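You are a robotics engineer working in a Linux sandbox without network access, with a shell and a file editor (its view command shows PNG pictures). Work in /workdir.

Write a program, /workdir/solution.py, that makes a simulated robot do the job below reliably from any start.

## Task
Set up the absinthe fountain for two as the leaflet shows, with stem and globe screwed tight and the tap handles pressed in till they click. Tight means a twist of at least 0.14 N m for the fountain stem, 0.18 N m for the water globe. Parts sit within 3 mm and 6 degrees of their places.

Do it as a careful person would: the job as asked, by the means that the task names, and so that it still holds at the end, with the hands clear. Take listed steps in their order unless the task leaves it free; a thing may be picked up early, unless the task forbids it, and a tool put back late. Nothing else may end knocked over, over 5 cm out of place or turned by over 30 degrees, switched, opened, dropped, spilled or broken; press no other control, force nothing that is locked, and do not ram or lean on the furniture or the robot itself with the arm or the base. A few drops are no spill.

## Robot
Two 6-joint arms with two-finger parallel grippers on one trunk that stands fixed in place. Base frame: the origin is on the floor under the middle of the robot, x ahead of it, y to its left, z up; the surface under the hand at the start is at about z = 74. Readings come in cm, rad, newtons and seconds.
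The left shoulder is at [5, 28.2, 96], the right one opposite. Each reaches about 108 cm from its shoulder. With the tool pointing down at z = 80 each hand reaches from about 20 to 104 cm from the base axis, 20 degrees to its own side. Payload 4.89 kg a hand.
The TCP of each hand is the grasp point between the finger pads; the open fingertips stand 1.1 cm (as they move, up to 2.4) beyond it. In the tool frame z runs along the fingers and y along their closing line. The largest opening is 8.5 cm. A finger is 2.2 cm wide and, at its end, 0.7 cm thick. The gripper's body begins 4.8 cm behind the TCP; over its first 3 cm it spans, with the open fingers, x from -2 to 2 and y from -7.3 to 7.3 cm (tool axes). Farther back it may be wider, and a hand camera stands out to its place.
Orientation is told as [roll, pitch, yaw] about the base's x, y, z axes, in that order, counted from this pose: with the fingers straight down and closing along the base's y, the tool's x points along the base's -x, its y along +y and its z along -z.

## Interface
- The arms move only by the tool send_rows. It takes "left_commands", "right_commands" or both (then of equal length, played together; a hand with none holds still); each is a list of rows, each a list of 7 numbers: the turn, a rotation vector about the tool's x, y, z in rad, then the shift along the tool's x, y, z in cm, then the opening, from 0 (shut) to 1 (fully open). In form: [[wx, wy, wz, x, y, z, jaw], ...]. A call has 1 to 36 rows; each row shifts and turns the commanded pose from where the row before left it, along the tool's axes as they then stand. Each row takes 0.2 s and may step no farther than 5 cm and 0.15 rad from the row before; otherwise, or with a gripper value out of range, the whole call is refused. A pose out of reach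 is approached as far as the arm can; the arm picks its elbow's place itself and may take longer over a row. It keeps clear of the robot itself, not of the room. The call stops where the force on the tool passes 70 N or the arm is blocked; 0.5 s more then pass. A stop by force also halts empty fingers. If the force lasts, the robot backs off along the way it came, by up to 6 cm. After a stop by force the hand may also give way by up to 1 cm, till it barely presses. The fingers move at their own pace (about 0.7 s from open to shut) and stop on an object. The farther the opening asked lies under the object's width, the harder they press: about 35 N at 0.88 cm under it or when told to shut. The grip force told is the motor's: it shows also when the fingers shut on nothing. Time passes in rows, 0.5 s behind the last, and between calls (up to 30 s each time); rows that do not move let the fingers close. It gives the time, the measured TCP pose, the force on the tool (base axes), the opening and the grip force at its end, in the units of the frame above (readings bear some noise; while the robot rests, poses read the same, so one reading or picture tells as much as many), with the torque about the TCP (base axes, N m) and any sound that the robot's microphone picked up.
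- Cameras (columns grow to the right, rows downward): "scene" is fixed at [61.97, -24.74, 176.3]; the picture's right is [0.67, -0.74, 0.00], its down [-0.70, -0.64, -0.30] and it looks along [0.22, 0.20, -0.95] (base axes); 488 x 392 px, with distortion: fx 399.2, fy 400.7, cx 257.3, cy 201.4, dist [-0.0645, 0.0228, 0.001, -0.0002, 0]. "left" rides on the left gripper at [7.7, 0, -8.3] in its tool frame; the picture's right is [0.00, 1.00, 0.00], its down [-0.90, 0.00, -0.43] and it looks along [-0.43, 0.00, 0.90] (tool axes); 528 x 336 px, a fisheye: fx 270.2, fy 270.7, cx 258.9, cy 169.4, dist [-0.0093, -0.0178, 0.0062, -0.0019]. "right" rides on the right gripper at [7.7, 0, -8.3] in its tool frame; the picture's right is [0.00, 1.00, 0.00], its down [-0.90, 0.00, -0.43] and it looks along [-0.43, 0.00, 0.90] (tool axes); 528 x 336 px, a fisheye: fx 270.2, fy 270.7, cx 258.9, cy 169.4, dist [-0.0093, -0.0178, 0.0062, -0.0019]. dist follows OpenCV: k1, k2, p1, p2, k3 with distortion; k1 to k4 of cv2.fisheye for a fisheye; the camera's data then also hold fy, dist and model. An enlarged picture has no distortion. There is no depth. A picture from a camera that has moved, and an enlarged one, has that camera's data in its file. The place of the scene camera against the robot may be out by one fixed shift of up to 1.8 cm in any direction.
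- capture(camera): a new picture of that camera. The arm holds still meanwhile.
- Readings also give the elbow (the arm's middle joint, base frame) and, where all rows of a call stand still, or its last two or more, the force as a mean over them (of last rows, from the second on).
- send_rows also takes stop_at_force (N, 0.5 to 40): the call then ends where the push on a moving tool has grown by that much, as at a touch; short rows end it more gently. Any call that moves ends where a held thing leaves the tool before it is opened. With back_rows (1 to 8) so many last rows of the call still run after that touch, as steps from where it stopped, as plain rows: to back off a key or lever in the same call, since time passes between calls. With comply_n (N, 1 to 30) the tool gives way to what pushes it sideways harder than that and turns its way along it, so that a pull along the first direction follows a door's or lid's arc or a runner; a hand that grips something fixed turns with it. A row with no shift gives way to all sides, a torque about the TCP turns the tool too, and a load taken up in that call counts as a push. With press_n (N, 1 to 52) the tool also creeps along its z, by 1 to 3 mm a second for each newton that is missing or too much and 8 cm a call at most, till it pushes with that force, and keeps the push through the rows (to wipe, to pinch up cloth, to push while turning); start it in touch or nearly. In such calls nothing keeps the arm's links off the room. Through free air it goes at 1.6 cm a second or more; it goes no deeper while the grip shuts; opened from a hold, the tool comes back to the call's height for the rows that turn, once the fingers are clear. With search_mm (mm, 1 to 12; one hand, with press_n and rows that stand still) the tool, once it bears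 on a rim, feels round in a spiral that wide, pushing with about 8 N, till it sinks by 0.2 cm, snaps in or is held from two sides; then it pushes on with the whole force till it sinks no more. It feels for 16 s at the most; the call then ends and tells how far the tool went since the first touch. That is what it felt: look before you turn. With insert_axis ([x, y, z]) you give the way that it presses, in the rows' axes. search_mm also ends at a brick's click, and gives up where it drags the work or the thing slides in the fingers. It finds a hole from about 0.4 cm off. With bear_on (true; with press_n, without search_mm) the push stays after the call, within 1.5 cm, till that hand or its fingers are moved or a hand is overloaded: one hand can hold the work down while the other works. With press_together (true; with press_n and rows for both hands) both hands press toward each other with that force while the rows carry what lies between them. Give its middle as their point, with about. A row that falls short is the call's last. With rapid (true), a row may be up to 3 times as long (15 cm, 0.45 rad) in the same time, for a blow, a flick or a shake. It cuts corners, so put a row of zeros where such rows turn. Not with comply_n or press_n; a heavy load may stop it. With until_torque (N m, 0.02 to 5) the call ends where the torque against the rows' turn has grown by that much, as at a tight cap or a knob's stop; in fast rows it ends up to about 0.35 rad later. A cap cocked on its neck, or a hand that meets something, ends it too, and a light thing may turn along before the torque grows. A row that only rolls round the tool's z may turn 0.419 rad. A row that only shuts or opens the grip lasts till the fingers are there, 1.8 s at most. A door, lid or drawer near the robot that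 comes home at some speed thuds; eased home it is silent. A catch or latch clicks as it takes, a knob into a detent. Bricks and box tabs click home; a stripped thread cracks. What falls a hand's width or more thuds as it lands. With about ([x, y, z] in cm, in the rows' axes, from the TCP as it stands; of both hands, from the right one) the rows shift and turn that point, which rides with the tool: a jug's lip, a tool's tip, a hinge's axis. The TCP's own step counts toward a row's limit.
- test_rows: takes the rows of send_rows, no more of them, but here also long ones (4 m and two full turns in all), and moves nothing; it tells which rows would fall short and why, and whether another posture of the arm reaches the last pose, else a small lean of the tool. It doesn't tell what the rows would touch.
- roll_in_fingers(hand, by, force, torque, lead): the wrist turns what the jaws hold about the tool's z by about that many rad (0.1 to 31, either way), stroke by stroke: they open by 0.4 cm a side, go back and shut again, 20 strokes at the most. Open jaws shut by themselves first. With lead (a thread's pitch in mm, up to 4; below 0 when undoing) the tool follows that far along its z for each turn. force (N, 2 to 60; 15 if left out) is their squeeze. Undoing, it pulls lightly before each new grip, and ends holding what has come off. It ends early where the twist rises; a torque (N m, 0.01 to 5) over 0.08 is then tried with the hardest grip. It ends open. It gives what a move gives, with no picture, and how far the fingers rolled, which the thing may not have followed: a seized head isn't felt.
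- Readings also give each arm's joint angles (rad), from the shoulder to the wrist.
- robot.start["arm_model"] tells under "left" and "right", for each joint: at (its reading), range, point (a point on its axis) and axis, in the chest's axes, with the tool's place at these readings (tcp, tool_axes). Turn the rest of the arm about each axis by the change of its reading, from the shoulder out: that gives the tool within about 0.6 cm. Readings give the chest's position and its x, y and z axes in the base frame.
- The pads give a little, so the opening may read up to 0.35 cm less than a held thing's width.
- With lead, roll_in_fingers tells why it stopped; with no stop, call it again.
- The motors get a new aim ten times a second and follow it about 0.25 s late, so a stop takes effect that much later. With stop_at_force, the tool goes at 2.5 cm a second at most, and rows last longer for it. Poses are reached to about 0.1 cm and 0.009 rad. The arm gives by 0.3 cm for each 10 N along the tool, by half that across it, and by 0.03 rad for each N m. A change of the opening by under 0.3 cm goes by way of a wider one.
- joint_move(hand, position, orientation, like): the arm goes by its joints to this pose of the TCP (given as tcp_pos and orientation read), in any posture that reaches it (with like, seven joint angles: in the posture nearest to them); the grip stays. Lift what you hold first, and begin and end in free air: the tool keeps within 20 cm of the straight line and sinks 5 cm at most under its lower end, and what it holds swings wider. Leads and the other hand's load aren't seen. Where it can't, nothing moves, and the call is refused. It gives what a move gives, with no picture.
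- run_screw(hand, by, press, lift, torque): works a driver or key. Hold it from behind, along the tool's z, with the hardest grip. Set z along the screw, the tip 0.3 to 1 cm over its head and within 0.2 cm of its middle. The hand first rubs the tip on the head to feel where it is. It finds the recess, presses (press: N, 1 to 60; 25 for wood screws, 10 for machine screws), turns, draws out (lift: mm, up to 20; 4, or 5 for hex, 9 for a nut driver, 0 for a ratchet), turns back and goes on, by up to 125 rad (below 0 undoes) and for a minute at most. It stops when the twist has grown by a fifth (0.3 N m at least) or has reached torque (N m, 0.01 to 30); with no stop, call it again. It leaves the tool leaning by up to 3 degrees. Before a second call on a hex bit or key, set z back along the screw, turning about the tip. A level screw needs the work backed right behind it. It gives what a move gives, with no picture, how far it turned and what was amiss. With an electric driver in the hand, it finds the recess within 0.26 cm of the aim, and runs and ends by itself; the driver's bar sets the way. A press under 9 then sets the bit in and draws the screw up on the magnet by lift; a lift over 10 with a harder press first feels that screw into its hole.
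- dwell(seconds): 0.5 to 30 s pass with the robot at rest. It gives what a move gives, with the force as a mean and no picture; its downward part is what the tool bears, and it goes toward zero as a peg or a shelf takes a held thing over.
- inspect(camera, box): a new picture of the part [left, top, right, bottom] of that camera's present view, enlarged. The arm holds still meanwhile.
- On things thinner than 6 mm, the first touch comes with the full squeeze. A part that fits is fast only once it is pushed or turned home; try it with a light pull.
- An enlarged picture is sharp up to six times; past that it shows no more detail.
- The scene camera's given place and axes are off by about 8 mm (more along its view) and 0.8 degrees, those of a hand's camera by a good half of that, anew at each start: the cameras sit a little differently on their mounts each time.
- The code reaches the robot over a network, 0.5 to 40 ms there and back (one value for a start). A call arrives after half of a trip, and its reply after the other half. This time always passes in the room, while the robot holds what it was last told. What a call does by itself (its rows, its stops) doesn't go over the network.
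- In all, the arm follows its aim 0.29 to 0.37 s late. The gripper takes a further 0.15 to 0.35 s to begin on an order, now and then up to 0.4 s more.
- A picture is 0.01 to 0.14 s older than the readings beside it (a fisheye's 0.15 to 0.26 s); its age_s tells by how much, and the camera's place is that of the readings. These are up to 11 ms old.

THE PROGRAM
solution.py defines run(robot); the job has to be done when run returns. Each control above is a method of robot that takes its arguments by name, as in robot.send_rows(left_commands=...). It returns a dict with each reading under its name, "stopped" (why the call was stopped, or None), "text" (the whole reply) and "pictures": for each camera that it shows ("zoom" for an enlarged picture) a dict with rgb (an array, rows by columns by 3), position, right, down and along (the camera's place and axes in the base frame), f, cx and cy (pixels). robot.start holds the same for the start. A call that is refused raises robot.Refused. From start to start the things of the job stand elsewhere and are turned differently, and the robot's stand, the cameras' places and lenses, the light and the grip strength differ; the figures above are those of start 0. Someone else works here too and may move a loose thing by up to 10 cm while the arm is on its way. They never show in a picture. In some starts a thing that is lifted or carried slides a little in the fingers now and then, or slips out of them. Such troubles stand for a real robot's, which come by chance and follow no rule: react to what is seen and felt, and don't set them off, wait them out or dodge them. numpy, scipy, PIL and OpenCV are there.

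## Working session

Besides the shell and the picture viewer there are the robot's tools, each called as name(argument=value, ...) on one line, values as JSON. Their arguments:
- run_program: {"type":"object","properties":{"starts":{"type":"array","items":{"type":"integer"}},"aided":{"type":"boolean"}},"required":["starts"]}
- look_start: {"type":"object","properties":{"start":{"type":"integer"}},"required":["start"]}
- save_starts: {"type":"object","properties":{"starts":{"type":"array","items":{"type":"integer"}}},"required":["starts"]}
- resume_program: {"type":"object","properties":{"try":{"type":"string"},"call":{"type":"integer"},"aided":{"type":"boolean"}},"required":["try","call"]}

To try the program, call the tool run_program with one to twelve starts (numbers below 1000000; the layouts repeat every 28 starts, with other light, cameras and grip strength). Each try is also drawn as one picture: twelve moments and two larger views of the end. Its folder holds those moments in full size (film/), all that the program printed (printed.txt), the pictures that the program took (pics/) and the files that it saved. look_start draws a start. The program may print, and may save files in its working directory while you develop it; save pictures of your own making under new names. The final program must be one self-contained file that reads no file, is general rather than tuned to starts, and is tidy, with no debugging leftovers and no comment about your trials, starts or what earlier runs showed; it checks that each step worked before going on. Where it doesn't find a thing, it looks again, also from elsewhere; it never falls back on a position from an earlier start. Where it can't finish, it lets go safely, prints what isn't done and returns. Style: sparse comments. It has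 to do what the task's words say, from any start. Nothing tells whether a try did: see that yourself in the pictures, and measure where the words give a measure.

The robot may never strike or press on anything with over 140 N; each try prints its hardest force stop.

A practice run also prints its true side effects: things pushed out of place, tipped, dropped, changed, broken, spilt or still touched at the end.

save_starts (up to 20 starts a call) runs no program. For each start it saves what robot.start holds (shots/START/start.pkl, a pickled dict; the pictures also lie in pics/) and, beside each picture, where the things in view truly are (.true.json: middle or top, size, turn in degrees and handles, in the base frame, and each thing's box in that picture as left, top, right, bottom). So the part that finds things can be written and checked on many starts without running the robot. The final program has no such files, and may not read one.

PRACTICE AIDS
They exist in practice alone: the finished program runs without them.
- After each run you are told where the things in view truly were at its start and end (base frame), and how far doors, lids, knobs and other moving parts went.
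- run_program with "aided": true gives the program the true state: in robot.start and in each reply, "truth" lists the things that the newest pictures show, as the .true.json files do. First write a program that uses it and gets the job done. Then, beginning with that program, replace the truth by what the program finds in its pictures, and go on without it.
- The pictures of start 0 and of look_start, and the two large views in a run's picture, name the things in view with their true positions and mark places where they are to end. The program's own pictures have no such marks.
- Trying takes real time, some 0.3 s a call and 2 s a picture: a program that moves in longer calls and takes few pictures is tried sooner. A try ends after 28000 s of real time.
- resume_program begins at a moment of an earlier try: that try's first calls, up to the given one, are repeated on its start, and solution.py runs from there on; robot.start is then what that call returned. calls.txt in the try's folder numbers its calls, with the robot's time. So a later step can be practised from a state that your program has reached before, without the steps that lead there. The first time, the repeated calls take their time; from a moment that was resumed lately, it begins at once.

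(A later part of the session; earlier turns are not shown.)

```bash
cd /workdir; cat src/h_survey.py; sed -n 195,318p src/g_vision.py
```

```text
# ---------------------------------------------------------------- looking round

RAISED = TABLE_Z + 1.2
STANDS, ON_STAND = (0, 0, TABLE_Z), (0, 0, RAISED)
# The grid step for a search; the tilts about x and y and heights at which a thing is laid out; those it may fall into.
RESTS = {
    "board": (1, [STANDS], []),
    "drying block": (0.7, [STANDS], []),
    "basket": (0.5, [STANDS], [(82, 0, TABLE_Z), (180, 0, TABLE_Z)]),
    "lid": (0.5, [STANDS], [(127, 0, TABLE_Z)]),
    "stem": (0.5, [ON_STAND, STANDS], [(90, 0, TABLE_Z)]),
    "glass": (0.5, [STANDS], [(88, 0, TABLE_Z)]),
    "spoon": (0.6, [ON_STAND], [STANDS]),
    "spoon rest": (0.7, [STANDS], []),
    "bar": (0.5, [STANDS], [(90, 0, TABLE_Z), (180, 0, TABLE_Z)]),
    "globe": (1, [STANDS, ON_STAND, (54, 0, TABLE_Z), (71, 0, TABLE_Z)], []),
    "sugar": (0.4, [STANDS], []),
    "handle": (0.4, [STANDS], [(106, 0, TABLE_Z), (0, 68, TABLE_Z)]),
}
PAIRS = ("glass", "spoon", "sugar", "handle")
FURNITURE = ("board", "drying block", "spoon rest")


def home(hand):
    return pose((41, 23.5 * side_of(hand), 124), tool_axes(-0.42 * side_of(hand), 0.45))


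def go_home(rig, hands=HANDS):
    away = [hand for hand in hands if norm(rig.arms[hand].T[:3, 3] - home(hand)[:3, 3]) > 1]
    away.sort(key=lambda hand: rig.arms[hand].T[0, 3])
    for hand in [hand for hand in away if not rig.reach(hand, home(hand), rig.world)]:
        rig.travel(hand, home(hand))
    for arm in (rig.arms[hand] for hand in hands):
        if arm.opening < FULL_OPENING:
            rig.jaws(arm.hand, FULL_OPENING)


def vantage(rig, world, hand, target, ranges, dip, eyes=(), skip=()):
    """Takes a hand to where its camera looks down at a point by about dip, and from another side than the eyes."""
    poses, q = world.viewpoints(hand, target, ranges, skip, range(-8, 90, 12))
    sight = target - (poses @ MOUNT)[:, :3, 3]
    far = np.linalg.norm(sight, axis=1)
    cost = far / 30 + 2 * np.abs(sight[:, 2] / far + math.sin(dip)) + 0.3 * np.abs(q - rig.arms[hand].joints()).max(1)
    if len(eyes) and len(poses):
        cost -= 2.5 * np.linalg.norm(np.cross(unit(sight)[:, None], unit(target - eyes)), axis=-1).min(1)
    return any(rig.reach(hand, poses[k], world.but(arms_apart=1.5)) for k in np.argsort(cost)[:12:3])


def freedom_of(thing):
    return LYING if thing.lies() else FLAT


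def on_floors(world, cells):
    """The cells, each raised to the plate or board that it lies over."""
    for floor in (thing for thing in world.things if thing.kind in FLOORS):
        plate = floor.shape.solids[0]
        over = polygon_distance(apply(inv(floor.T), cells), plate.corners) < 0
        cells = cells + np.outer(over, plate.z1 * UP)
    return cells


def find(world, views, kind, step, rests, count, centre=None, reach=0.0, yaws=None):
    """Likely things of a kind with how well they match, the best first."""
    shape, cells, rough = SHAPES[kind], table_cells(world, step, centre, reach), []
    views = [view.without(world.things) for view in views]
    floors = on_floors(world, cells)
    for x, y, z in rests:
        spots = cells if z > TABLE_Z else floors[floors[:, 2] == 0] if centre is None else floors
        rough += candidates(world, views, kind, resting(shape, (rad(x), rad(y), 0), z), spots, step, count, yaws)
    found = []
    for score, T in sorted(rough, key=lambda c: -c[0])[:count + len(rests) - 1]:
        thing = Thing(kind, T)
        found.append((0.65 * fit(world, views, thing, freedom_of(thing), 0.6 * step) + 0.35 * score, thing))
    return sorted(found, key=lambda f: -f[0])


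def sweep(rig, x, y):
    """Both hands go to mirrored places high over the table and take a picture."""
    rig.follow({hand: between(arm.aim, pose((x, y * side_of(hand), 111), TOOL_DOWN), 3.5, 0.1)
                for hand, arm in rig.arms.items()}, still=3)
    return [rig.capture(hand) for hand in HANDS]


def lay_out(rig, views):
    """Finds the table, the leaflet and the base."""
    world = rig.world
    world.things, world.table = [], find_table(views + [rig.capture("scene")])
    if world.table is None:
        return False
    yaws = yaw_of(world.table) + np.radians(np.arange(-125, -54, 5))
    for kind, step, turns in (("leaflet", 2, yaws), ("base", 1.2, None)):
        world.things += [thing for score, thing in find(world, views, kind, step, [STANDS], 2, yaws=turns)[:1]
                         if score > FAINT]
    return len(world.things) == 2


def calibrate_on_base(rig, views):
    """Both cameras look at the base from several sides. Returns their wide pictures."""
    world, base = rig.world.but(floor=TABLE_Z + 20), rig.world.one("base")
    calibrate(world, views, [base], 0.8)
    wide, close = [], []
    for hand in HANDS:
        poses, q = world.viewpoints(hand, base.middle(), (30, 35, 40), [base], rolls=(-50, 0, 50))
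        order = np.argsort(np.abs(q - rig.arms[hand].joints()).max(1))
        order = order[np.abs(q[order, 5]) < 2]
        poses, q = poses[order], q[order]
        if not len(poses):
            raise Trouble(f"the {hand} hand cannot get near the base")
        for n, k in enumerate(sorted(spread(poses[:, :3, :3].reshape(-1, 9), 4), key=lambda k: q[k, 5])):
            if rig.reach(hand, poses[k], world):
                close.append(rig.zoom(hand, base.skin()))
                if n in (0, 3):
                    wide.append(rig.capture(hand))
        if not rig.reach(hand, home(hand), world):
            raise Trouble(f"there is no free way for the {hand} arm")
    for view in views:
        view.layers.clear()
    calibrate(world, views + wide + close, [base], 0.6)
    return wide


def list_parts(world, views):
    table = Thing("table", world.table)
    if fit(world, views, table, FLAT, 2.0) > FAINT:
        world.table = table.T
    for kind, (step, rests, _) in RESTS.items():
        wanted, doubtful = 2 if kind in PAIRS else 1, []
        for score, thing in find(world, views, kind, step, rests, wanted + 2):
            alone = all(twin.distance(thing.skin(), 0.3).min() > 0.25 for twin in world.all(kind))
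            if alone and score < CLEAR:
                doubtful.append(thing.middle())
            elif alone and len(world.all(kind)) < wanted:
                world.things.append(thing)
        if kind not in FURNITURE:
            world.missing += [(kind, hint) for hint in [*doubtful, None, None][:wanted - len(world.all(kind))]]


def survey(rig):
    world = rig.world
    rig.follow({hand: between(arm.aim, pose((*arm.T[:2, 3], 111), TOOL_DOWN), 3, 0.1)
                for hand, arm in rig.arms.items()}, still=0)
    views = sweep(rig, 64, 15) + sweep(rig, 84, 24) + sweep(rig, 44, 22)
    if not lay_out(rig, views):
        views += sweep(rig, 54, 30) + sweep(rig, 74, 14) + sweep(rig, 44, 26)
        if not lay_out(rig, views):
            raise Trouble("the table with the base and the leaflet was not found")
    list_parts(world, views + calibrate_on_base(rig, views))


def views_of(rig, world, target, ranges, dip, count, shoot):
    """Pictures of a point from several sides, by the nearer hand first."""
    views = []
    for hand in sorted(HANDS, key=lambda hand: norm(arm_foot(hand) - target)):
        if len(views) < count:
            for _ in range(2):
                if vantage(rig, world, hand, target, ranges, dip, np.array([view.T[:3, 3] for view in views])):
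                    views.append(shoot(hand))
            rig.reach(hand, home(hand), world)
    return views


def guesses(world, views, kind, centre):
    """How a stray thing may stand, lie or lean near a point: lists of guesses, one for each likely place."""
    step, rests, fallen = RESTS[kind]
    found = find(world, views, kind, step, rests + fallen, 3, centre, 24)
    if found and found[0][0] < 0.4:
        views = [view.without(world.things) for view in views]
        found += [leaning(world, views, thing) for _, thing in found]
    things = [thing for _, thing in sorted(found, key=lambda f: -f[0])]
    while things:
        near = [t for t in things if norm(t.middle() - things[0].middle()) < t.shape.radius / 2 + 1]
        things = [t for t in things if t not in near]
        yield near[:5]


def overlap(thing, others):
    """How deep a thing reaches into the table or into the others."""
    skin = thing.skin()
    return -min(skin[:, 2].min() - TABLE_Z, *[t.distance(skin, 0.1).min() for t in others], 0)


def matches(world, views, guess):
    """The guess fitted to close pictures, as resting and as leaning on something, with the shares."""
    resting_thing, leaning_thing = copy.copy(guess), copy.copy(guess)
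    return [(measure(world, views, resting_thing, freedom_of(guess)), resting_thing),
            (fit(world, views, leaning_thing, LEANING, 0.4) - 0.05, leaning_thing)]


def confirm(rig, world, things):
    """Looks closely at the place of some guesses; returns the one that is borne out, if any."""
    skin = np.vstack([thing.skin() for thing in things])
    views = views_of(rig, world, things[0].middle(), (24, 32, 42), 0.8, 2, lambda hand: rig.zoom(hand, skin))
    if not views:
        return None
    if things[0].kind == "bar":
        things = things + [Thing("bar", turned(t.T, math.pi * t.T[:3, 0], t.middle())) for t in things[:2]]
    found = [match for guess in things for match in matches(world, views, guess)]
    share, thing = max(found, key=lambda f: f[0])
    if 0.15 < share < 0.42:
        found += matches(world, views, leaning(world, [view.without(world.things) for view in views], thing)[1])
    fixed = [t for t in world.things if t.placed or t.kind not in RESTS]
    found = [(share - 0.1 * (overlap(thing, world.things) > 0.4), thing) for share, thing in found
             if overlap(thing, fixed) < 0.4]
    return max([(CLEAR, None), *found], key=lambda f: f[0])[1]


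def search(rig, kind, last):
    """Looks for a thing round where it was last seen, then all over the table."""
    world = rig.world.but(floor=TABLE_Z + SHAPES[kind].box[1, 2] + 1.5)
    areas = list(apply(world.table, [(x, y, 0) for x in (-17, 17) for y in (0, 32, -32)]))
    groups = [areas] if last is None else [[vec(*last[:2], TABLE_Z)], sorted(areas, key=lambda area: norm(area - last))]
    for dip, centre in (look for group in groups for look in itertools.product((1.2, 0.8), group)):
        views = views_of(rig, world, centre, (34, 42, 54), dip, 4, rig.capture)
        for things in itertools.islice(guesses(world, views, kind, centre), 3) if views else ():
            thing = confirm(rig, world, things)
            if thing is not None:
                return thing
    raise Missing(f"the {kind} was not found")


def carry_along(world, before):
    """The parts on the base have moved as it has."""
    base = world.one("base")
    for thing in world.standing():
        if thing.placed:
            thing.T = base.T @ inv(before) @ thing.T


def check_base(rig, wide):
    """Follows the base where the work, or somebody else, has shifted it."""
    world, base = rig.world, rig.world.one("base")
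    views, before = [rig.zoom(hand, base.skin()) for hand in HANDS], base.T
    level = base.T = pose((*before[:2, 3], TABLE_Z), rot_z(yaw_of(before)))
    share = measure(world, views, base, FLAT, widest=0.5)
    if share < 1.5 * FAINT:
        others = world.but(things=[t for t in world.things if t is not base and not t.placed])
        for _, found in find(others, wide, "base", 1.2, [STANDS], 2, base.middle(), 14):
            better = fit(others, views, found, FLAT, 0.5)
            if better > share:
                share, base.T = better, found.T
    if np.abs(base.skin() - apply(level, base.shape.skin)).max() < 0.2:
        base.T = level
    carry_along(world, before)


def is_gone(thing, views):
    """Whether the bare table shows through the place where the thing is taken to be."""
    core = thing.shape.core
    probes = apply(thing.T, core) if core else thing.skin()[spread(thing.skin(), 12)]
    return covered(views, probes, 0.8 if core else 0.3).mean() < 0.35


def narrowing(widest, finest=0.035):
    return [*np.geomspace(widest, finest, 2 + int(2.2 * math.log(widest / finest))), finest]


def edge_terms(view, thing, edges, width):
    """Weighted misses of a thing's edges, with their gradients by the camera's and the thing's small moves."""
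    P = apply(thing.T, edges[0])
    miss, sure, g, Q, width = match_edges(view, P, edges[1] @ thing.T[:3, :3].T, width)
    noise = math.hypot(0.6 * width, 0.0015 * norm(thing.middle() - view.T[:3, 3]))
    weight = np.sqrt(sure / (1 + (miss / (1.2 * width)) ** 2) * min(1, 30 / len(P)))[:, None] / noise
    support = (sure * np.exp(-0.5 * (miss / (1.5 * width)) ** 2)).sum()
    return weight[:, 0] * miss, -weight * np.c_[g, np.cross(Q, g)], weight * (g @ view.T[:3, :3].T), P, support


def fit(world, views, thing, freedom, widest, frame=None, fewest=0):
    """Moves the thing onto its edges. freedom: how far it may shift and turn along and about the frame's axes.
    Returns the share of its edge points, or of the fewest that ought to show, that the pictures bear out."""
    frame = pose(thing.middle()) if frame is None else frame
    start, x, share = thing.T, np.zeros(6), 0.0
    for k, width in enumerate(narrowing(widest)):
        if k in (0, 3):
            seen = [(view, edges) for view in views for edges in [outline(world, view, thing)] if len(edges[0]) > 5]
        A = np.diag(1 / np.square(freedom))
        b, support, count = -A @ x, 0.0, 0
        for view, edges in seen:
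            miss, _, g, P, borne = edge_terms(view, thing, edges, width)
            J = np.c_[g @ frame[:3, :3], np.cross(P - frame[:3, 3], g) @ frame[:3, :3]]
            A, b, support, count = A + J.T @ J, b + J.T @ miss, support + borne, count + len(P)
        x, share = x + np.linalg.solve(A, b), support / (10 + max(count, fewest))
        thing.T = frame @ pose(x[:3], rot(x[3:])) @ inv(frame) @ start
    return share


def measure(world, views, thing, freedom, frame=None, widest=0.3, turns=(), axis=UP):
    """Like fit, but where the match is poor it also starts from poses round the expected one.
    turns: angles about the given axis of the frame to start from as well."""
    frame = pose(thing.middle()) if frame is None else frame
    strides = np.where(freedom > [0.25] * 3 + [0.1] * 3, [2 * widest] * 3 + [0.2] * 3, 0)
    if thing.shape.turns == 0 and tilt_of(inv(frame) @ thing.T) < 0.2:
        strides[5] = 0
    axes = np.diag(strides)[strides > 0]
    diagonals = [a + sign * b for a, b in itertools.combinations(axes[:2], 2) for sign in (1, -1)]
    turns = np.outer(turns, np.r_[0, 0, 0, axis])
    start, best = thing.T, (0.0, 0.0, thing.T)
    fewest = 0.9 * sum(len(outline(world, view, thing)[0]) for view in views)
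    for x in [np.zeros(6), *[sign * x for x in [*axes, *diagonals, *turns] for sign in (1, -1)]]:
        thing.T = frame @ pose(x[:3], rot(x[3:])) @ inv(frame) @ start
        share = fit(world, views, thing, freedom, widest, frame, fewest)
        if share > FAINT and share - 0.07 * x.any() > best[0]:
            best = share - 0.07 * x.any(), share, thing.T
        if share > PLAIN:
            break
    thing.T = best[2]
    return best[1]


def register(world, view, thing):
    """Shifts the picture's camera till the thing shows just where it is taken to be."""
    T = thing.T
    if fit(world, [view], thing, vec(0.15, 0.15, 0.15, 1e-4, 1e-4, 1e-4), 0.1) > FAINT:
        view.T = T @ inv(thing.T) @ view.T
    thing.T = T


FAINT, CLEAR, PLAIN = 0.23, 0.31, 0.5
FLAT, LYING = vec(3, 3, 0.02, 0.002, 0.002, 0.5), vec(3, 3, 0.1, 0.03, 0.03, 0.5)
LEANING = vec(1, 1, 1, 0.4, 0.4, 0.4)


def leaning(world, views, guess):
    """The best match near a guess among poses of any tilt and height, with its score."""
    rng, shape, count = np.random.default_rng(0), guess.shape, 6000
    R, middle = guess.T[None, :3, :3], guess.middle()[None]
    outer, floors = shape.skin[spread(shape.skin, 14)] - shape.middle, [t for t in world.things if t.kind in FLOORS]
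    for reach in (1.0, 0.5, 0.25):
        k = rng.integers(len(R), size=count)
        R = Rotation.from_rotvec(rng.normal(0, 2.2 * reach ** 1.5 / shape.radius, (count, 3))).as_matrix() @ R[k]
        middle = middle[k] + rng.normal(0, 0.6 * reach, (count, 3))
        P = (middle[:, None] + outer @ R.transpose(0, 2, 1)).reshape(-1, 3)
        depth = -world.but(floor=TABLE_Z).distance(P, np.zeros(len(P)), floors).reshape(count, -1).min(1)
        sunk = depth > 0.3 * reach
        score = edge_score(views, shape, R, middle - R @ shape.middle, 0.4 * reach) - sunk
        best = np.argsort(-score)[:60]
        R, middle = R[best], middle[best]
    things = [Thing(guess.kind, pose(middle[k] - R[k] @ shape.middle, R[k])) for k in range(0, 12, 3)]
    scores = [0.65 * fit(world, views, thing, LEANING, 0.25) + 0.35 * score.max() - 0.05 for thing in things]
    return max(scores), things[np.argmax(scores)]


def calibrate(world, views, things, widest):
    """Fits the hand cameras' mounts, the scene camera's pose and the things' places to each other."""
    cameras = sorted({view.camera for view in views})
    spans = [vec(1.5, 1.5, 1.5, 0.02, 0.02, 0.02) if c == "scene" else vec(0.6, 0.6, 0.8, 0.012, 0.012, 0.012)
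             for c in cameras]
    freedom = np.concatenate(spans + [FLAT] * len(things))
    x, starts = np.zeros(len(freedom)), [thing.T for thing in things]
    for k, view in enumerate(next(v for v in views if v.camera == c) for c in cameras):
        D = inv(view.told) @ view.T if view.tool is None else inv(MOUNT) @ world.arms[view.camera].mount
        x[6 * k:6 * k + 6] = *D[:3, 3], *rotvec(D[:3, :3])
    for k, width in enumerate(np.repeat(narrowing(widest), 2)):
        if k in (0, 6):
            seen = [(view, j, edges) for view in views for j, thing in enumerate(things)
                    for edges in [outline(world, view, thing)] if len(edges[0]) > 5]
        A = np.diag(1 / freedom ** 2)
        b = -A @ x
        for view, j, edges in seen:
            miss, by_camera, g, P, _ = edge_terms(view, things[j], edges, width)
            J = np.c_[by_camera, g, np.cross(P - things[j].T[:3, 3], g)]
            columns = np.r_[6 * cameras.index(view.camera) + np.arange(6), 6 * (len(cameras) + j) + np.arange(6)]
            A[np.ix_(columns, columns)] += J.T @ J
            b[columns] += J.T @ miss
        x = x + np.linalg.solve(A, b)
        moves = [pose(part[:3], rot(part[3:])) for part in x.reshape(-1, 6)]
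        for view in views:
            D = moves[cameras.index(view.camera)]
            if view.tool is None:
                view.T = view.told @ D
            else:
                world.arms[view.camera].mount = MOUNT @ D
                view.T = view.tool @ MOUNT @ D
        for thing, T, D in zip(things, starts, moves[len(cameras):]):
            thing.T = pose(T[:3, 3] + D[:3, 3], D[:3, :3] @ T[:3, :3])
```

```bash
cd /workdir; cat src/k_job.py
```

```text
# ---------------------------------------------------------------- the job

FASTENED = ("stem", "handle", "globe")
LAID_ON = ("basket", "lid", "spoon", "sugar")
# The globe drags the bar clockwise as it gets tight, so the bar is set ahead by this much.
BAR_LEAD = rad(0.3)
# After so many goes at one place the job goes on if the part is nearly right, and ends if not.
GOES = 14


class Place:
    """Where the leaflet puts a part: the place that it rests on, and its pose on that.
    leniency: from 0 to 3, how much of the tolerance may be used up; error: how far a loose part was seen from the
    drawn place; allowance: how far off it is aimed, after misses."""

    def __init__(self, kind, on, x, y, z, yaw=0.0):
        self.kind, self.on, self.local = kind, on, pose((x, y, z), rot_z(yaw))
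        self.thing, self.fast, self.done, self.leniency = None, False, False, 0
        self.error, self.allowance, self.given_up = 0 * UP, 0 * UP, False

    def empty(self):
        if self.thing is not None:
            self.thing.placed = False
        self.thing, self.fast, self.done, self.given_up = None, False, False, False

    def drawn(self):
        return self.thing.T if self.on is None else self.on.drawn() @ self.local

    def goal(self):
        """Where a support is off, the part goes halfway between its place on that and the drawn one."""
        support = self.on.thing
        carried = aligned(support.T, self.on.drawn(), support.shape) @ self.local
        return carried if self.kind == "handle" else pose(carried[:3, 3] - self.on.error / 2, self.drawn()[:3, :3])

    def miss(self):
        """How far the part is from its place: the shift of its middle, and the turn."""
        shape, goal = self.thing.shape, self.goal()
        T = aligned(self.thing.T, goal, shape)
        return apply(T, shape.middle) - apply(goal, shape.middle), rotvec(T[:3, :3] @ goal[:3, :3].T)

    def entered(self):
        shift = self.miss()[0]
        return self.kind in (*FASTENED, "bar") and norm(shift[:2]) < 0.6 and shift[2] < ENTERED[self.kind]

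    def met(self):
        shift, turn = self.miss()
        if self.kind in ENTRY:
            near = norm(shift * vec(0.4, 0.4, 0.8)) < 0.2 + 0.03 * self.leniency
        else:
            near = norm(shift * vec(1, 1, 0.6)) < 0.13 + 0.05 * self.leniency
        tilt = 4 + 0.5 * self.leniency
        yaw = {"bar": (1.2, 1.7, 2.3, 5.2)[self.leniency], "handle": 5.5}.get(self.kind, tilt)
        return near and abs(turn[2]) < rad(yaw) and norm(turn[:2]) < rad(tilt)


def leaflet_places(base):
    root = Place("base", None, 0, 0, 0)
    root.thing = base
    ends = sorted((1, -1), key=lambda end: -apply(base.T, (end, 0, 0))[0])
    stem = Place("stem", root, 0, 0, HUB_Z)
    bar = Place("bar", stem, 0, 0, STEM_Z, BAR_LEAD)
    handles = [Place("handle", bar, end * SOCKET_X, 0, BAR_Z - PIN) for end in ends]
    globe = Place("globe", bar, 0, 0, BAR_Z)
    basket = Place("basket", globe, 0, 0, GLOBE_Z - BASKET_DEPTH)
    lid = Place("lid", basket, 0, 0, BASKET_Z - LID_PLUG)
    glasses = [Place("glass", root, end * COASTER_X, 0, COASTER_Z) for end in ends]
    spoons = [Place("spoon", glass, 0, -SPOON_OFFSET, GLASS_Z, -math.pi / 2) for glass in glasses]
    sugars = [Place("sugar", spoon, -SPOON_OFFSET, 0, SPOON_Z) for spoon in spoons]
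    return [stem, bar, *handles, globe, basket, lid, *glasses, *spoons, *sugars]


def loose_parts(world, place):
    parts = [t for t in world.all(place.kind) if not t.placed]
    return sorted(parts, key=lambda t: norm(t.middle() - place.drawn()[:3, 3]))


def first_plan(world, things, goal, whim=0.0, margins=MARGINS):
    """A plan for one of the things; with less room to spare where there is no other."""
    return any_of(plan_move(world.but(margin=margin), thing, goal, whim) for margin in margins for thing in things)


def trapped_parts(world, places):
    """The loose parts that the growing fountain will shut in, each with the world as it will then be and its goal."""
    ahead, trapped = world.copy(), {}
    for n, place in enumerate(p for p in places if p.thing is None):
        plan = first_plan(ahead, loose_parts(ahead, place), place.drawn(), margins=MARGINS[:1]) if n else None
        thing = loose_parts(ahead, place)[0] if plan is None else plan.thing
        if n and plan is None:
            trapped[world.things[ahead.things.index(thing)]] = ahead.copy(), place.drawn()
        thing.T, thing.placed = place.drawn(), True
    return trapped


class Job:
    def __init__(self, robot):
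        self.world = World()
        self.rig = Rig(robot, self.world)
        self.places, self.trapped, self.reviews = [], None, 0

    def undone(self):
        return [place for place in self.places if not place.done and not place.given_up]

    def loose(self):
        return [t for t in self.world.things if t.kind in RESTS and t.kind not in FURNITURE and not t.placed]

    def stack_on(self, place):
        """The places whose parts lie loose on this one, from the bottom up."""
        above = [p for p in self.places if p.on is place and p.thing is not None and p.kind in LAID_ON]
        return above and above + self.stack_on(above[0])

    def free_hands(self):
        """A part that is on its place stays there; any other is put aside."""
        for arm in self.world.arms.values():
            if arm.load is not None:
                (let_go if arm.load.placed else put_aside)(self.rig, arm.plan)
        go_home(self.rig)

    def doubt(self, thing):
        """A part on the fountain is to be looked at again; a loose one is searched for, as is what lay on it."""
        places = [place for place in self.places if place.thing is thing]
        for place in places:
            place.done = False
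        if not thing.placed and thing.kind != "base":
            stack = [above for place in places for above in self.stack_on(place)]
            for gone in [thing] + [above.thing for above in stack]:
                self.world.things.remove(gone)
                self.world.missing.append((gone.kind, gone.middle()))
            for place in places + stack:
                place.empty()

    def check(self, place):
        """Measures a part on its place against what it rests on; returns whether it shows there."""
        world, thing, support = self.world, place.thing, place.on.thing
        views = close_ups(self.rig, thing, support)
        measure_support(world, views, support)
        if thing.kind in TWIST:
            thing.T = shifted(place.goal(), np.clip(offset(thing, place.goal())[2], 0, 0.6) * UP)
        freedom = vec(0.3, 0.3, 0.3, 0.03, 0.03, 0.15) if thing.kind in ENTRY else vec(0.3, 0.3, 0.05, 0.01, 0.01, 0.15)
        step = 0.5 / thing.shape.radius if thing.shape.turns else 1
        share = measure(world, views, thing, freedom, widest=0.25, turns=np.arange(step, 0.19, step))
        place.done = share > FAINT and place.met() and (place.fast or thing.kind not in FASTENED)
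        if share > FAINT and thing.kind not in ENTRY:
            place.error = place.miss()[0] * [1, 1, 0] + place.on.error / 2
        if place.done and thing.kind in ENTRY:
            thing.T = turned(place.goal(), place.miss()[1] * UP * (thing.shape.turns > 0), place.goal()[:3, 3])
        for above in self.places:
            if above.on is place and above.done and thing.kind in ENTRY:
                above.thing.T = above.goal()
        return share > FAINT

    def look_again(self, place):
        rig, thing, skip = self.rig, place.thing, [place.thing, place.on.thing]
        hands = sorted(HANDS, key=lambda hand: norm(arm_foot(hand) - thing.middle()))
        for (first, second), dip in ((hands, 0.6), (hands[::-1], 0.3)):
            vantage(rig, self.world, first, thing.middle(), (26, 34, 44), dip, skip=skip)
            watch(rig, second, thing.middle(), skip, DIPS.get(thing.kind, 0.35))
            shows = self.check(place)
            go_home(rig)
            if shows:
                return
        place.done = thing.placed = place.fast
        if not place.fast:
            raise Lost(thing, "is no longer at its place")

    def review(self):
        """With the hands clear, sees from afar whether the parts are still right; if not, they get a closer look."""
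        self.free_hands()
        self.reviews += 1
        for place in self.places:
            poses, error = [thing.T for thing in self.world.things], place.error
            with contextlib.suppress(Lost):
                place.done, place.leniency = False, 3
                self.check(place)
            place.error = error
            for thing, T in zip(self.world.things, poses):
                thing.T = T

    def fasten(self, plan, place, least_arc):
        rig, thing = self.rig, plan.thing
        place.thing, thing.placed = thing, True
        if thing.kind in TWIST:
            rig.reach(other(plan.hand), home(other(plan.hand)), self.world)
            place.fast = screw(rig, plan, place.goal(), least_arc)
        elif thing.kind == "handle":
            press(rig, plan)
            place.fast = rig.latched
        let_go(rig, plan)
        if thing.kind not in TWIST:
            thing.T = aligned(place.goal(), thing.T, thing.shape)
            self.check(place)
        if thing.kind in LAID_ON:
            place.on.leniency = 3
        if thing.kind == "globe" and place.fast:
            place.on.leniency, place.on.done = max(place.on.leniency, 1), False
        elif thing.kind in ("handle", "spoon", "sugar") and not place.on.met():
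            place.on.done = False

    def second_grip(self, place, whim, both_ways=False):
        plan = any_of(plan_again(self.world.but(margin=margin), place.thing, whim, both_ways) for margin in MARGINS)
        if plan is None:
            raise Trouble(f"no hand can get at the {place.kind}")
        return plan

    def mend(self, place, whim):
        """Grips a part that sits on its place once more, turns it right and fastens it."""
        rig, thing, plan = self.rig, place.thing, self.second_grip(place, whim)
        rig.latched = place.fast = False
        take(rig, plan)
        if thing.shape.turns:
            turn = -place.miss()[1] * UP
            rig.line(plan.hand, turned(rig.arms[plan.hand].aim, turn, thing.middle()), 0.3, until_torque=0.12)
            watch(rig, other(plan.hand), thing.middle(), [place.on.thing])
        self.fasten(plan, place, 0.0)

    def turn_back(self, globe, whim):
        """As the globe gets tight, the stem may turn on and take the bar along. Once it is tighter than the stem,
        the globe turns both back; if the bar does not follow, the globe has come loose instead."""
        rig, bar, plan = self.rig, globe.on, self.second_grip(globe, whim, both_ways=True)
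        take(rig, plan)
        wind(rig, plan.hand, -TURN)
        watch(rig, other(plan.hand), bar.thing.middle(), [bar.thing, bar.on.thing], 0.55)
        self.check(bar)
        lag = -bar.miss()[1][2]
        turn = np.clip(lag, 0, STEM_PLAY)
        was_tight, globe.fast, globe.done = globe.fast, False, False
        wind(rig, plan.hand, turn + WIND_UP)
        bar.thing.T = turned(bar.thing.T, turn * UP, bar.thing.middle())
        let_go(rig, plan)
        go_home(rig)
        if lag > STEM_PLAY:
            bar.leniency, bar.given_up = 3, True
        self.look_again(bar)
        globe.fast = was_tight and bar.miss()[1][2] + lag > turn - rad(2.5)

    def install(self, place, whim):
        rig, things = self.rig, [place.thing] if place.thing else loose_parts(self.world, place)
        rough = (plan_rough(self.world.but(margin=margin), thing, whim) for margin in MARGINS for thing in things)
        plan = first_plan(self.world, things, place.goal(), whim) or any_of(rough)
        if plan is None:
            raise Lost(things[0], "cannot be taken to its place as it was seen")
        take(rig, plan)
        thing = plan.thing
        place.empty()
        rig.latched = False
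        lift(rig, plan)
        if not plan.final:
            set_down(rig, plan, plan.goal)
            go_home(rig)
            if plan.hold.rough:
                self.doubt(thing)
            return
        try:
            put(rig, plan, place)
        except Lost as lost:
            if lost.thing is thing and norm(offset(thing, place.goal())[:2]) < 1:
                place.thing, thing.placed, thing.T = thing, True, aligned(place.goal(), thing.T, thing.shape)
                place.fast = rig.latched
            raise
        self.fasten(plan, place, rad(80))

    def move_aside(self, thing, whim, later, goal=None):
        """Stands a part on a spot where a hand will get at it in the later world; returns whether it could."""
        for margin in MARGINS:
            world, later = self.world.but(margin=margin), later.but(margin=margin)
            onward = 0 if goal is None else arrivals(later, thing, goal)[1]
            plan = plan_aside(world, thing, Stances(world, thing, thing.T, lift_of(thing)), onward, whim, later)
            if plan is not None:
                take(self.rig, plan)
                for place in self.places:
                    if place.thing is thing:
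                        place.empty()
                lift(self.rig, plan)
                set_down(self.rig, plan, plan.goal)
                return True
        return False

    def rescue(self, whim):
        """Moves a part out from behind the fountain while a hand still gets there; returns whether it did."""
        if self.trapped is None:
            self.trapped = trapped_parts(self.world, self.places)
        for thing, (later, goal) in list(self.trapped.items()):
            if not thing.placed and self.move_aside(thing, whim, later, goal):
                del self.trapped[thing]
                return True
        return False

    def correct(self, place, whim):
        """Puts right a part that is on its place, but not as it should be. What is latched or clamped is not forced."""
        stack = self.stack_on(place)
        globe = any_of(p for p in self.places if p.kind == "globe" and p.on is place and p.thing is not None)
        if globe and place.miss()[1][2] < 0 and not self.stack_on(globe):
            self.turn_back(globe, whim)
        elif globe or (place.kind == "handle" and place.fast):
            place.given_up = True
        elif place.entered():
            self.mend(place, whim)
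        elif not stack:
            if norm(place.miss()[0]) < 0.4:
                place.allowance = place.allowance - 0.4 * place.miss()[0] * [1, 1, 0]
            self.install(place, whim)
        elif not self.move_aside(stack[-1].thing, whim, self.world):
            raise Trouble(f"the {stack[-1].kind} cannot be taken off")

    def take_stock(self):
        rig, world = self.rig, self.world
        wide = [rig.capture(hand) for hand in HANDS]
        check_base(rig, wide)
        for thing in self.loose():
            if is_gone(thing, wide):
                self.doubt(thing)
        while world.missing:
            found = search(rig, *world.missing[-1])
            world.missing.pop()
            for thing in self.loose():
                if overlap(found, [thing]) > 0.4:
                    self.doubt(thing)
            world.things.append(found)
            self.trapped = None

    def advance(self, whim):
        """Does what comes next, going by the state that things are in."""
        self.free_hands()
        self.take_stock()
        place = self.undone()[0]
        if place.thing is not None:
            self.look_again(place)
            if not place.done:
                place.leniency = min(place.leniency + 1, 3)
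                self.correct(place, whim)
        elif not self.rescue(whim):
            self.install(place, whim)
        if not self.undone() and not self.reviews:
            self.review()


def run(robot):
    job, goes, troubles = Job(robot), collections.Counter(), collections.Counter()
    faults = Trouble, robot.Refused, ValueError, IndexError, cv2.error
    try:
        survey(job.rig)
    except faults as fault:
        print(f"Nothing is done: {fault}")
        return
    job.places = leaflet_places(job.world.one("base"))
    while job.undone() and goes[job.undone()[0]] < GOES:
        place = job.undone()[0]
        goes[place] += 1
        try:
            job.advance(0.4 * troubles[place])
        except faults as fault:
            print(f"At the {place.kind}: {fault}")
            troubles[place] += 1
            if isinstance(fault, Missing):
                break
            if isinstance(fault, Lost):
                job.doubt(fault.thing)
        if goes[place] == GOES and place.thing is not None and norm(place.miss()[0]) < 0.6:
            place.given_up = True
    try:
        job.free_hands()
    except faults as fault:
        print(f"The hands are not clear: {fault}")
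    left = ", ".join(place.kind for place in job.places if not place.done)
    print(f"Not done: {left}" if left else "The fountain is set up.")
```

```bash
cd /workdir; cat src/j_hands.py
```

```text
# ---------------------------------------------------------------- taking, placing and fastening

IN_FINGERS = vec(0.4, 0.06, 0.4, 0.025, 0.12, 0.025)
IN_PLACE = vec(0.3, 0.3, 0.06, 0.004, 0.004, 0.02)
GIVE = 0.02
# How steeply the free hand's camera is to look down at a part, where a low view won't do.
DIPS = {"spoon": 0.8}
LEAD, NUDGE = 0.125 / (2 * math.pi), 0.035
# How far over its place a part may stop and yet have entered.
ENTERED = {"stem": 0.88, "bar": 0.35, "handle": 1.1, "globe": 0.8, "basket": 1.2, "lid": 0.3}
PECKS = [0 * UP] + [r * heading(a + 2 * r) for r in (0.1, 0.2, 0.3) for a in np.arange(5) * 0.8 * math.pi]


def take(rig, plan):
    world, hand, thing = rig.world, plan.hand, plan.thing
    arm = rig.arms[hand]
    arm.opening, arm.plan = plan.hold.open, plan
    planned = plan.start @ inv(plan.grip)
    rig.travel(hand, shifted(planned, plan.way_in))
    if measure(world, [rig.zoom(hand, thing.skin())], thing, freedom_of(thing)) < FAINT:
        raise Lost(thing, "is no longer where it was seen")
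    plan.start = aligned(thing.T, plan.start, thing.shape)
    grasp = plan.start @ inv(plan.grip)
    if norm(grasp[:3, 3] - planned[:3, 3]) > 1:
        raise Lost(thing, "has been shifted")
    if rig.line(hand, shifted(grasp, 0.05 * plan.way_in), 0.5, stop_at_force=4):
        rig.line(hand, shifted(grasp, plan.way_in))
        raise Trouble(f"the fingers met something on their way to the {thing.kind}")
    rig.settle(hand, apply(plan.grip, plan.hold.point), apply(plan.start, plan.hold.point), 0.09)
    if plan.hold.flush:
        lower(rig, hand, 0.6, 1.5)
    close_on(rig, plan)


def close_on(rig, plan):
    arm, thing, hold = rig.arms[plan.hand], plan.thing, plan.hold
    rig.jaws(plan.hand, hold.shut)
    if not hold.least < arm.width < hold.width + 0.35:
        let_go(rig, plan)
        raise Lost(thing, "was not between the fingers as planned")
    grip = inv(arm.T) @ aligned(thing.T, arm.T @ plan.grip, thing.shape)
    arm.load, arm.grip = thing, shifted(grip, vec(0, -apply(grip, hold.point)[1], 0))
    arm.swing = 0.4 if lift_of(thing) > LIFT else 0.0


def release(rig, plan):
    arm = rig.arms[plan.hand]
    arm.load = None
    if arm.opening != plan.hold.open:
        rig.jaws(plan.hand, plan.hold.open)
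        arm.aim = arm.T


def let_go(rig, plan):
    world, hand = rig.world, plan.hand
    arm = rig.arms[hand]
    release(rig, plan)
    way = ways_out(world, hand, arm.T[None], arm.opening, world.touching(plan.thing))[0][0]
    if rig.shift(hand, way, 0.5, stop_at_force=2.5):
        rig.jaws(hand, min(arm.opening + 1, FULL_OPENING))
        rig.shift(hand, way + 2 * UP, 0.5, stop_at_force=5)


def lift(rig, plan):
    if rig.shift(plan.hand, lift_of(plan.thing) * UP, 0.4, stop_at_force=12):
        raise Trouble(f"the {plan.thing.kind} does not come away")


def watch(rig, hand, target, skip, dip=0.35, again=False):
    """Takes a hand to where its camera sees a point from the side of the other camera, or of its own last view."""
    eye = (rig.arms[hand if again else other(hand)].T @ MOUNT)[None, :3, 3]
    return any(vantage(rig, rig.world.but(arms_apart=apart), hand, target, (24, 32, 42, 54, 68), dip, eye, skip)
               for apart in (7, 3))


def close_ups(rig, thing, support):
    near = [] if support is None else support.skin()
    near = [p for p in near if norm(p - thing.middle()) < thing.shape.radius + 7]
    return [rig.zoom(hand, np.vstack([thing.skin(), *near])) for hand in HANDS]


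def measure_support(world, views, support):
    """Measures what a part goes on, and makes the pictures agree on it. One picture alone tells no depth."""
    before, shown = support.T, np.array([len(outline(world, view, support)[0]) for view in views])
    x, y, _ = support.middle() - views[shown.argmax()].T[:3, 3]
    freedom = IN_PLACE * vec(1 if shown.min() > 0.2 * shown.max() else 0.03, 1, 1, 1, 1, 1)
    share = measure(world, views, support, freedom, pose(support.middle(), rot_z(math.atan2(y, x))), 0.2)
    if support.kind == "base":
        carry_along(world, before)
    if share < FAINT:
        raise Lost(support, "is no longer at its place")
    for view in views:
        register(world, view, support)


def measure_load(rig, hand, support):
    """Finds how the held thing sits in the fingers, and where the thing under it stands."""
    arm = rig.arms[hand]
    thing, views = arm.load, close_ups(rig, arm.load, support)
    if support is not None:
        measure_support(rig.world, views, support)
    frame = arm.T @ pose(arm.pinch())
    step = 0.4 / max(norm(thing.middle() - frame[:3, 3]), 1)
    swings = np.arange(step, 0.25 + arm.swing, step)
    if measure(rig.world, views, thing, IN_FINGERS, frame, turns=swings, axis=vec(0, 1, 0)) > FAINT:
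        arm.grip, arm.swing = inv(arm.T) @ thing.T, 0.0
    elif support is not None:
        raise Trouble(f"the {thing.kind} does not show as it should in the fingers")


def carry(rig, hand, goal, height, support=None):
    """Takes the load to a height over a goal and looks at it there; again, if it has pivoted on the way."""
    arm = rig.arms[hand]
    for _ in range(3):
        grip = arm.grip
        rig.travel(hand, shifted(goal @ inv(grip), height * UP))
        watch(rig, other(hand), goal[:3, 3] + height * UP, [support], DIPS.get(arm.load.kind, 0.35))
        measure_load(rig, hand, support)
        if angle_between(grip, arm.grip) < 0.14:
            break
        go_home(rig, [other(hand)])
        goal = best_turn(rig.world.but(margin=0.15), arm, goal, height)


def hold_over(rig, hand, goal, height):
    arm = rig.arms[hand]
    thing = arm.load
    T = shifted(aligned(goal, thing.T, thing.shape), height * UP)
    if rig.line(hand, shifted(T @ inv(arm.grip), arm.aim[:3, 3] - arm.T[:3, 3]), 0.5, stop_at_force=5):
        raise Trouble(f"the {thing.kind} met something over its place")
    rig.settle(hand, arm.grip[:3, 3], T[:3, 3], 0.05)


def offset(thing, goal):
    return thing.middle() - apply(goal, thing.shape.middle)


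def lower(rig, hand, depth, force):
    count, aim = max(1, math.ceil(depth / 0.09)), rig.arms[hand].aim
    way = [shifted(aim, -UP * depth * k / count) for k in range(1, count + 1)]
    return rig.follow({hand: way}, stop_at_force=force)


def give(arm, push=None):
    """The shift that relieves the hand of sideways force and, if asked, leaves it pushing down with that force."""
    excess, z = arm.force * [1, 1, 0] if push is None else arm.force - push * UP, arm.T[:3, 2]
    return GIVE * (0.6 * excess + (excess @ z) * z)


def bed(rig, hand, goal):
    """Lowers the held part till it bears on something or hangs where it is let go; returns its height over goal."""
    arm = rig.arms[hand]
    thing, left = arm.load, np.inf
    floor = RELEASE.get(thing.kind, -0.3)
    for _ in range(6):
        stopped = lower(rig, hand, offset(thing, goal)[2] - floor, 3)
        before, left = left, offset(thing, goal)[2]
        if not stopped or before - left < 0.08 or left < max(floor, 0) + 0.12:
            break
        rig.follow({hand: [shifted(arm.aim, give(arm) + 0.05 * UP)]})
    return left


def insert(rig, hand, place):
    """Feels round for the stud or the hole."""
    kind, entry = place.kind, ENTRY[place.kind]
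    for n, peck in enumerate(PECKS):
        if n % 5 == 1:
            watch(rig, other(hand), place.goal()[:3, 3] + entry * UP, [place.on.thing], again=True)
            measure_load(rig, hand, place.on.thing)
        hold_over(rig, hand, shifted(place.goal(), peck), entry + 0.35)
        left = bed(rig, hand, place.goal())
        if left < ENTERED[kind]:
            return
        rig.shift(hand, (entry + 0.45 - min(left, entry + 0.2)) * UP, 0.3)
    raise Trouble(f"the {kind} does not go down onto its place")


def lay(rig, hand, place):
    """Lowers the part, and does so again with an allowance where the hand strays on its way down."""
    thing, allowance = rig.arms[hand].load, place.allowance
    for n in range(4):
        hold_over(rig, hand, shifted(place.goal(), allowance), 0.35)
        if bed(rig, hand, place.goal()) > 0.35:
            raise Trouble(f"the {thing.kind} does not go down onto its place")
        stray = (thing.T - place.goal())[:3, 3] * [1, 1, 0] - place.allowance
        if norm(stray) < 0.08 + 0.03 * n:
            break
        allowance = allowance - 0.6 * stray


def put(rig, plan, place):
    hand, thing, entry = plan.hand, plan.thing, ENTRY.get(place.kind, 0)
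    goal = aligned(place.goal(), plan.goal, thing.shape)
    carry(rig, hand, goal, entry + HOVER + RELEASE.get(thing.kind, 0), place.on.thing)
    hold_over(rig, hand, place.goal(), entry + 0.6)
    measure_load(rig, hand, place.on.thing)
    (insert if entry else lay)(rig, hand, place)


def set_down(rig, plan, goal):
    hand, thing = plan.hand, plan.thing
    if norm(offset(thing, goal)[:2]) > 0.5 or angle_between(aligned(goal, thing.T, thing.shape), thing.T) > 0.1:
        go_home(rig, [other(hand)])
        carry(rig, hand, goal, LIFT)
        hold_over(rig, hand, goal, 1.4)
    lower(rig, hand, offset(thing, goal)[2] + 0.4, 2.5)
    let_go(rig, plan)


def put_aside(rig, plan):
    """Stands the held thing on a free spot or puts it back; failing both, lowers it where it is."""
    arm, thing = rig.arms[plan.hand], plan.thing
    goals = [pose(spot, rot_z(yaw_of(plan.start))) for spot in free_spots(rig.world, thing, 3)]
    goals.insert(len(goals) if thing.kind in TWIST or tilt_of(plan.start) > 0.3 else 0, plan.start)
    go_home(rig, [other(plan.hand)])
    for goal in goals:
        try:
            return set_down(rig, plan, goal if goal is plan.start else best_turn(rig.world, arm, goal, LIFT))
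        except Trouble:
            if arm.load is None:
                raise
    lower(rig, plan.hand, thing.skin()[:, 2].min() - TABLE_Z + 0.5, 2.5)
    let_go(rig, plan)


def nudge(rig, hand, axis, turn):
    """Turns the held part a little, bearing down so that the base stays; returns the twist against tightening."""
    arm = rig.arms[hand]
    rig.follow({hand: [turned(shifted(arm.aim, give(arm, 9)), turn * UP, axis)]}, still=0)
    return arm.torque[2] + np.cross(arm.T[:3, 3] - axis, arm.force)[2] / 100


def tighten(rig, plan, axis, arc, twists):
    """Turns on by small steps and notes the twists that it meets."""
    first = len(twists)
    for _ in range(round(arc / NUDGE)):
        twists.append(nudge(rig, plan.hand, axis, -NUDGE))
        if is_tight(plan.thing, twists) or (len(twists) > first + 3 and max(twists[-4:]) < 0.07):
            break


def wind(rig, hand, turn):
    """Turns the held part by small steps, but no tighter than FIRM."""
    arm, count = rig.arms[hand], math.ceil(abs(turn) / NUDGE)
    axis = apply(arm.T, arm.pinch())
    for _ in range(count):
        if nudge(rig, hand, axis, turn / count) > FIRM:
            break


def is_tight(thing, twists):
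    least, wanted = TWIST[thing.kind]
    return max(twists) > wanted or sum(twist > 1.25 * least for twist in twists) > 12


def screw(rig, plan, goal, least_arc):
    """Turns the part clockwise, stroke by stroke, following its thread down. Returns whether it got tight:
    with less room than least_arc it is only started on its thread."""
    hand, thing = plan.hand, plan.thing
    arm = rig.arms[hand]
    first, pinch, sink = arm.T, arm.pinch(), max(offset(thing, goal)[2], 0)
    arc, skew, twists = free_arc(rig.world, arm, apply(first, pinch)), 0 * UP, [0.0]
    for _ in range(math.ceil(50 / arc) if arc else 0):
        start, seated = shifted(arm.aim, give(arm)), twists[-1] > 0.12
        axis, drop = apply(start, pinch), min(LEAD * arc, sink) * UP
        if not seated:
            way = [shifted(turned(start, -s * arc * UP, axis), s * (skew - drop)) for s in eased(arc, 0.085, 0.02)]
            seated = rig.follow({hand: way}, until_torque=0.11)
        if seated:
            tighten(rig, plan, apply(arm.T, pinch), arc - yaw_of(first @ inv(arm.T)), twists)
        else:
            skew = skew + give(arm)
        if is_tight(thing, twists) or arc < least_arc:
            return is_tight(thing, twists)
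        release(rig, plan)
        turn = yaw_of(first @ inv(arm.T))
        first, sink = shifted(first, -min(LEAD * turn, sink) * UP), max(sink - LEAD * turn, 0)
        axis = apply(first, pinch)
        rig.follow({hand: [turned(first, (s - 1) * turn * UP, axis) for s in eased(turn, 0.14, 0.05)]})
        rig.settle(hand, pinch, axis, 0.12, 2)
        close_on(rig, plan)
    return False


def press(rig, plan):
    """Pushes the handle down till it clicks; a fresh grip frees one that is held askew."""
    arm = rig.arms[plan.hand]
    for n in range(3):
        if n and not rig.latched:
            close_on(rig, plan)
        for push in (6, 8, 10, 10 + 6 * n, 10 + 6 * n):
            if not rig.latched:
                rig.follow({plan.hand: [shifted(arm.aim, give(arm, push))]}, still=3)
        release(rig, plan)
```

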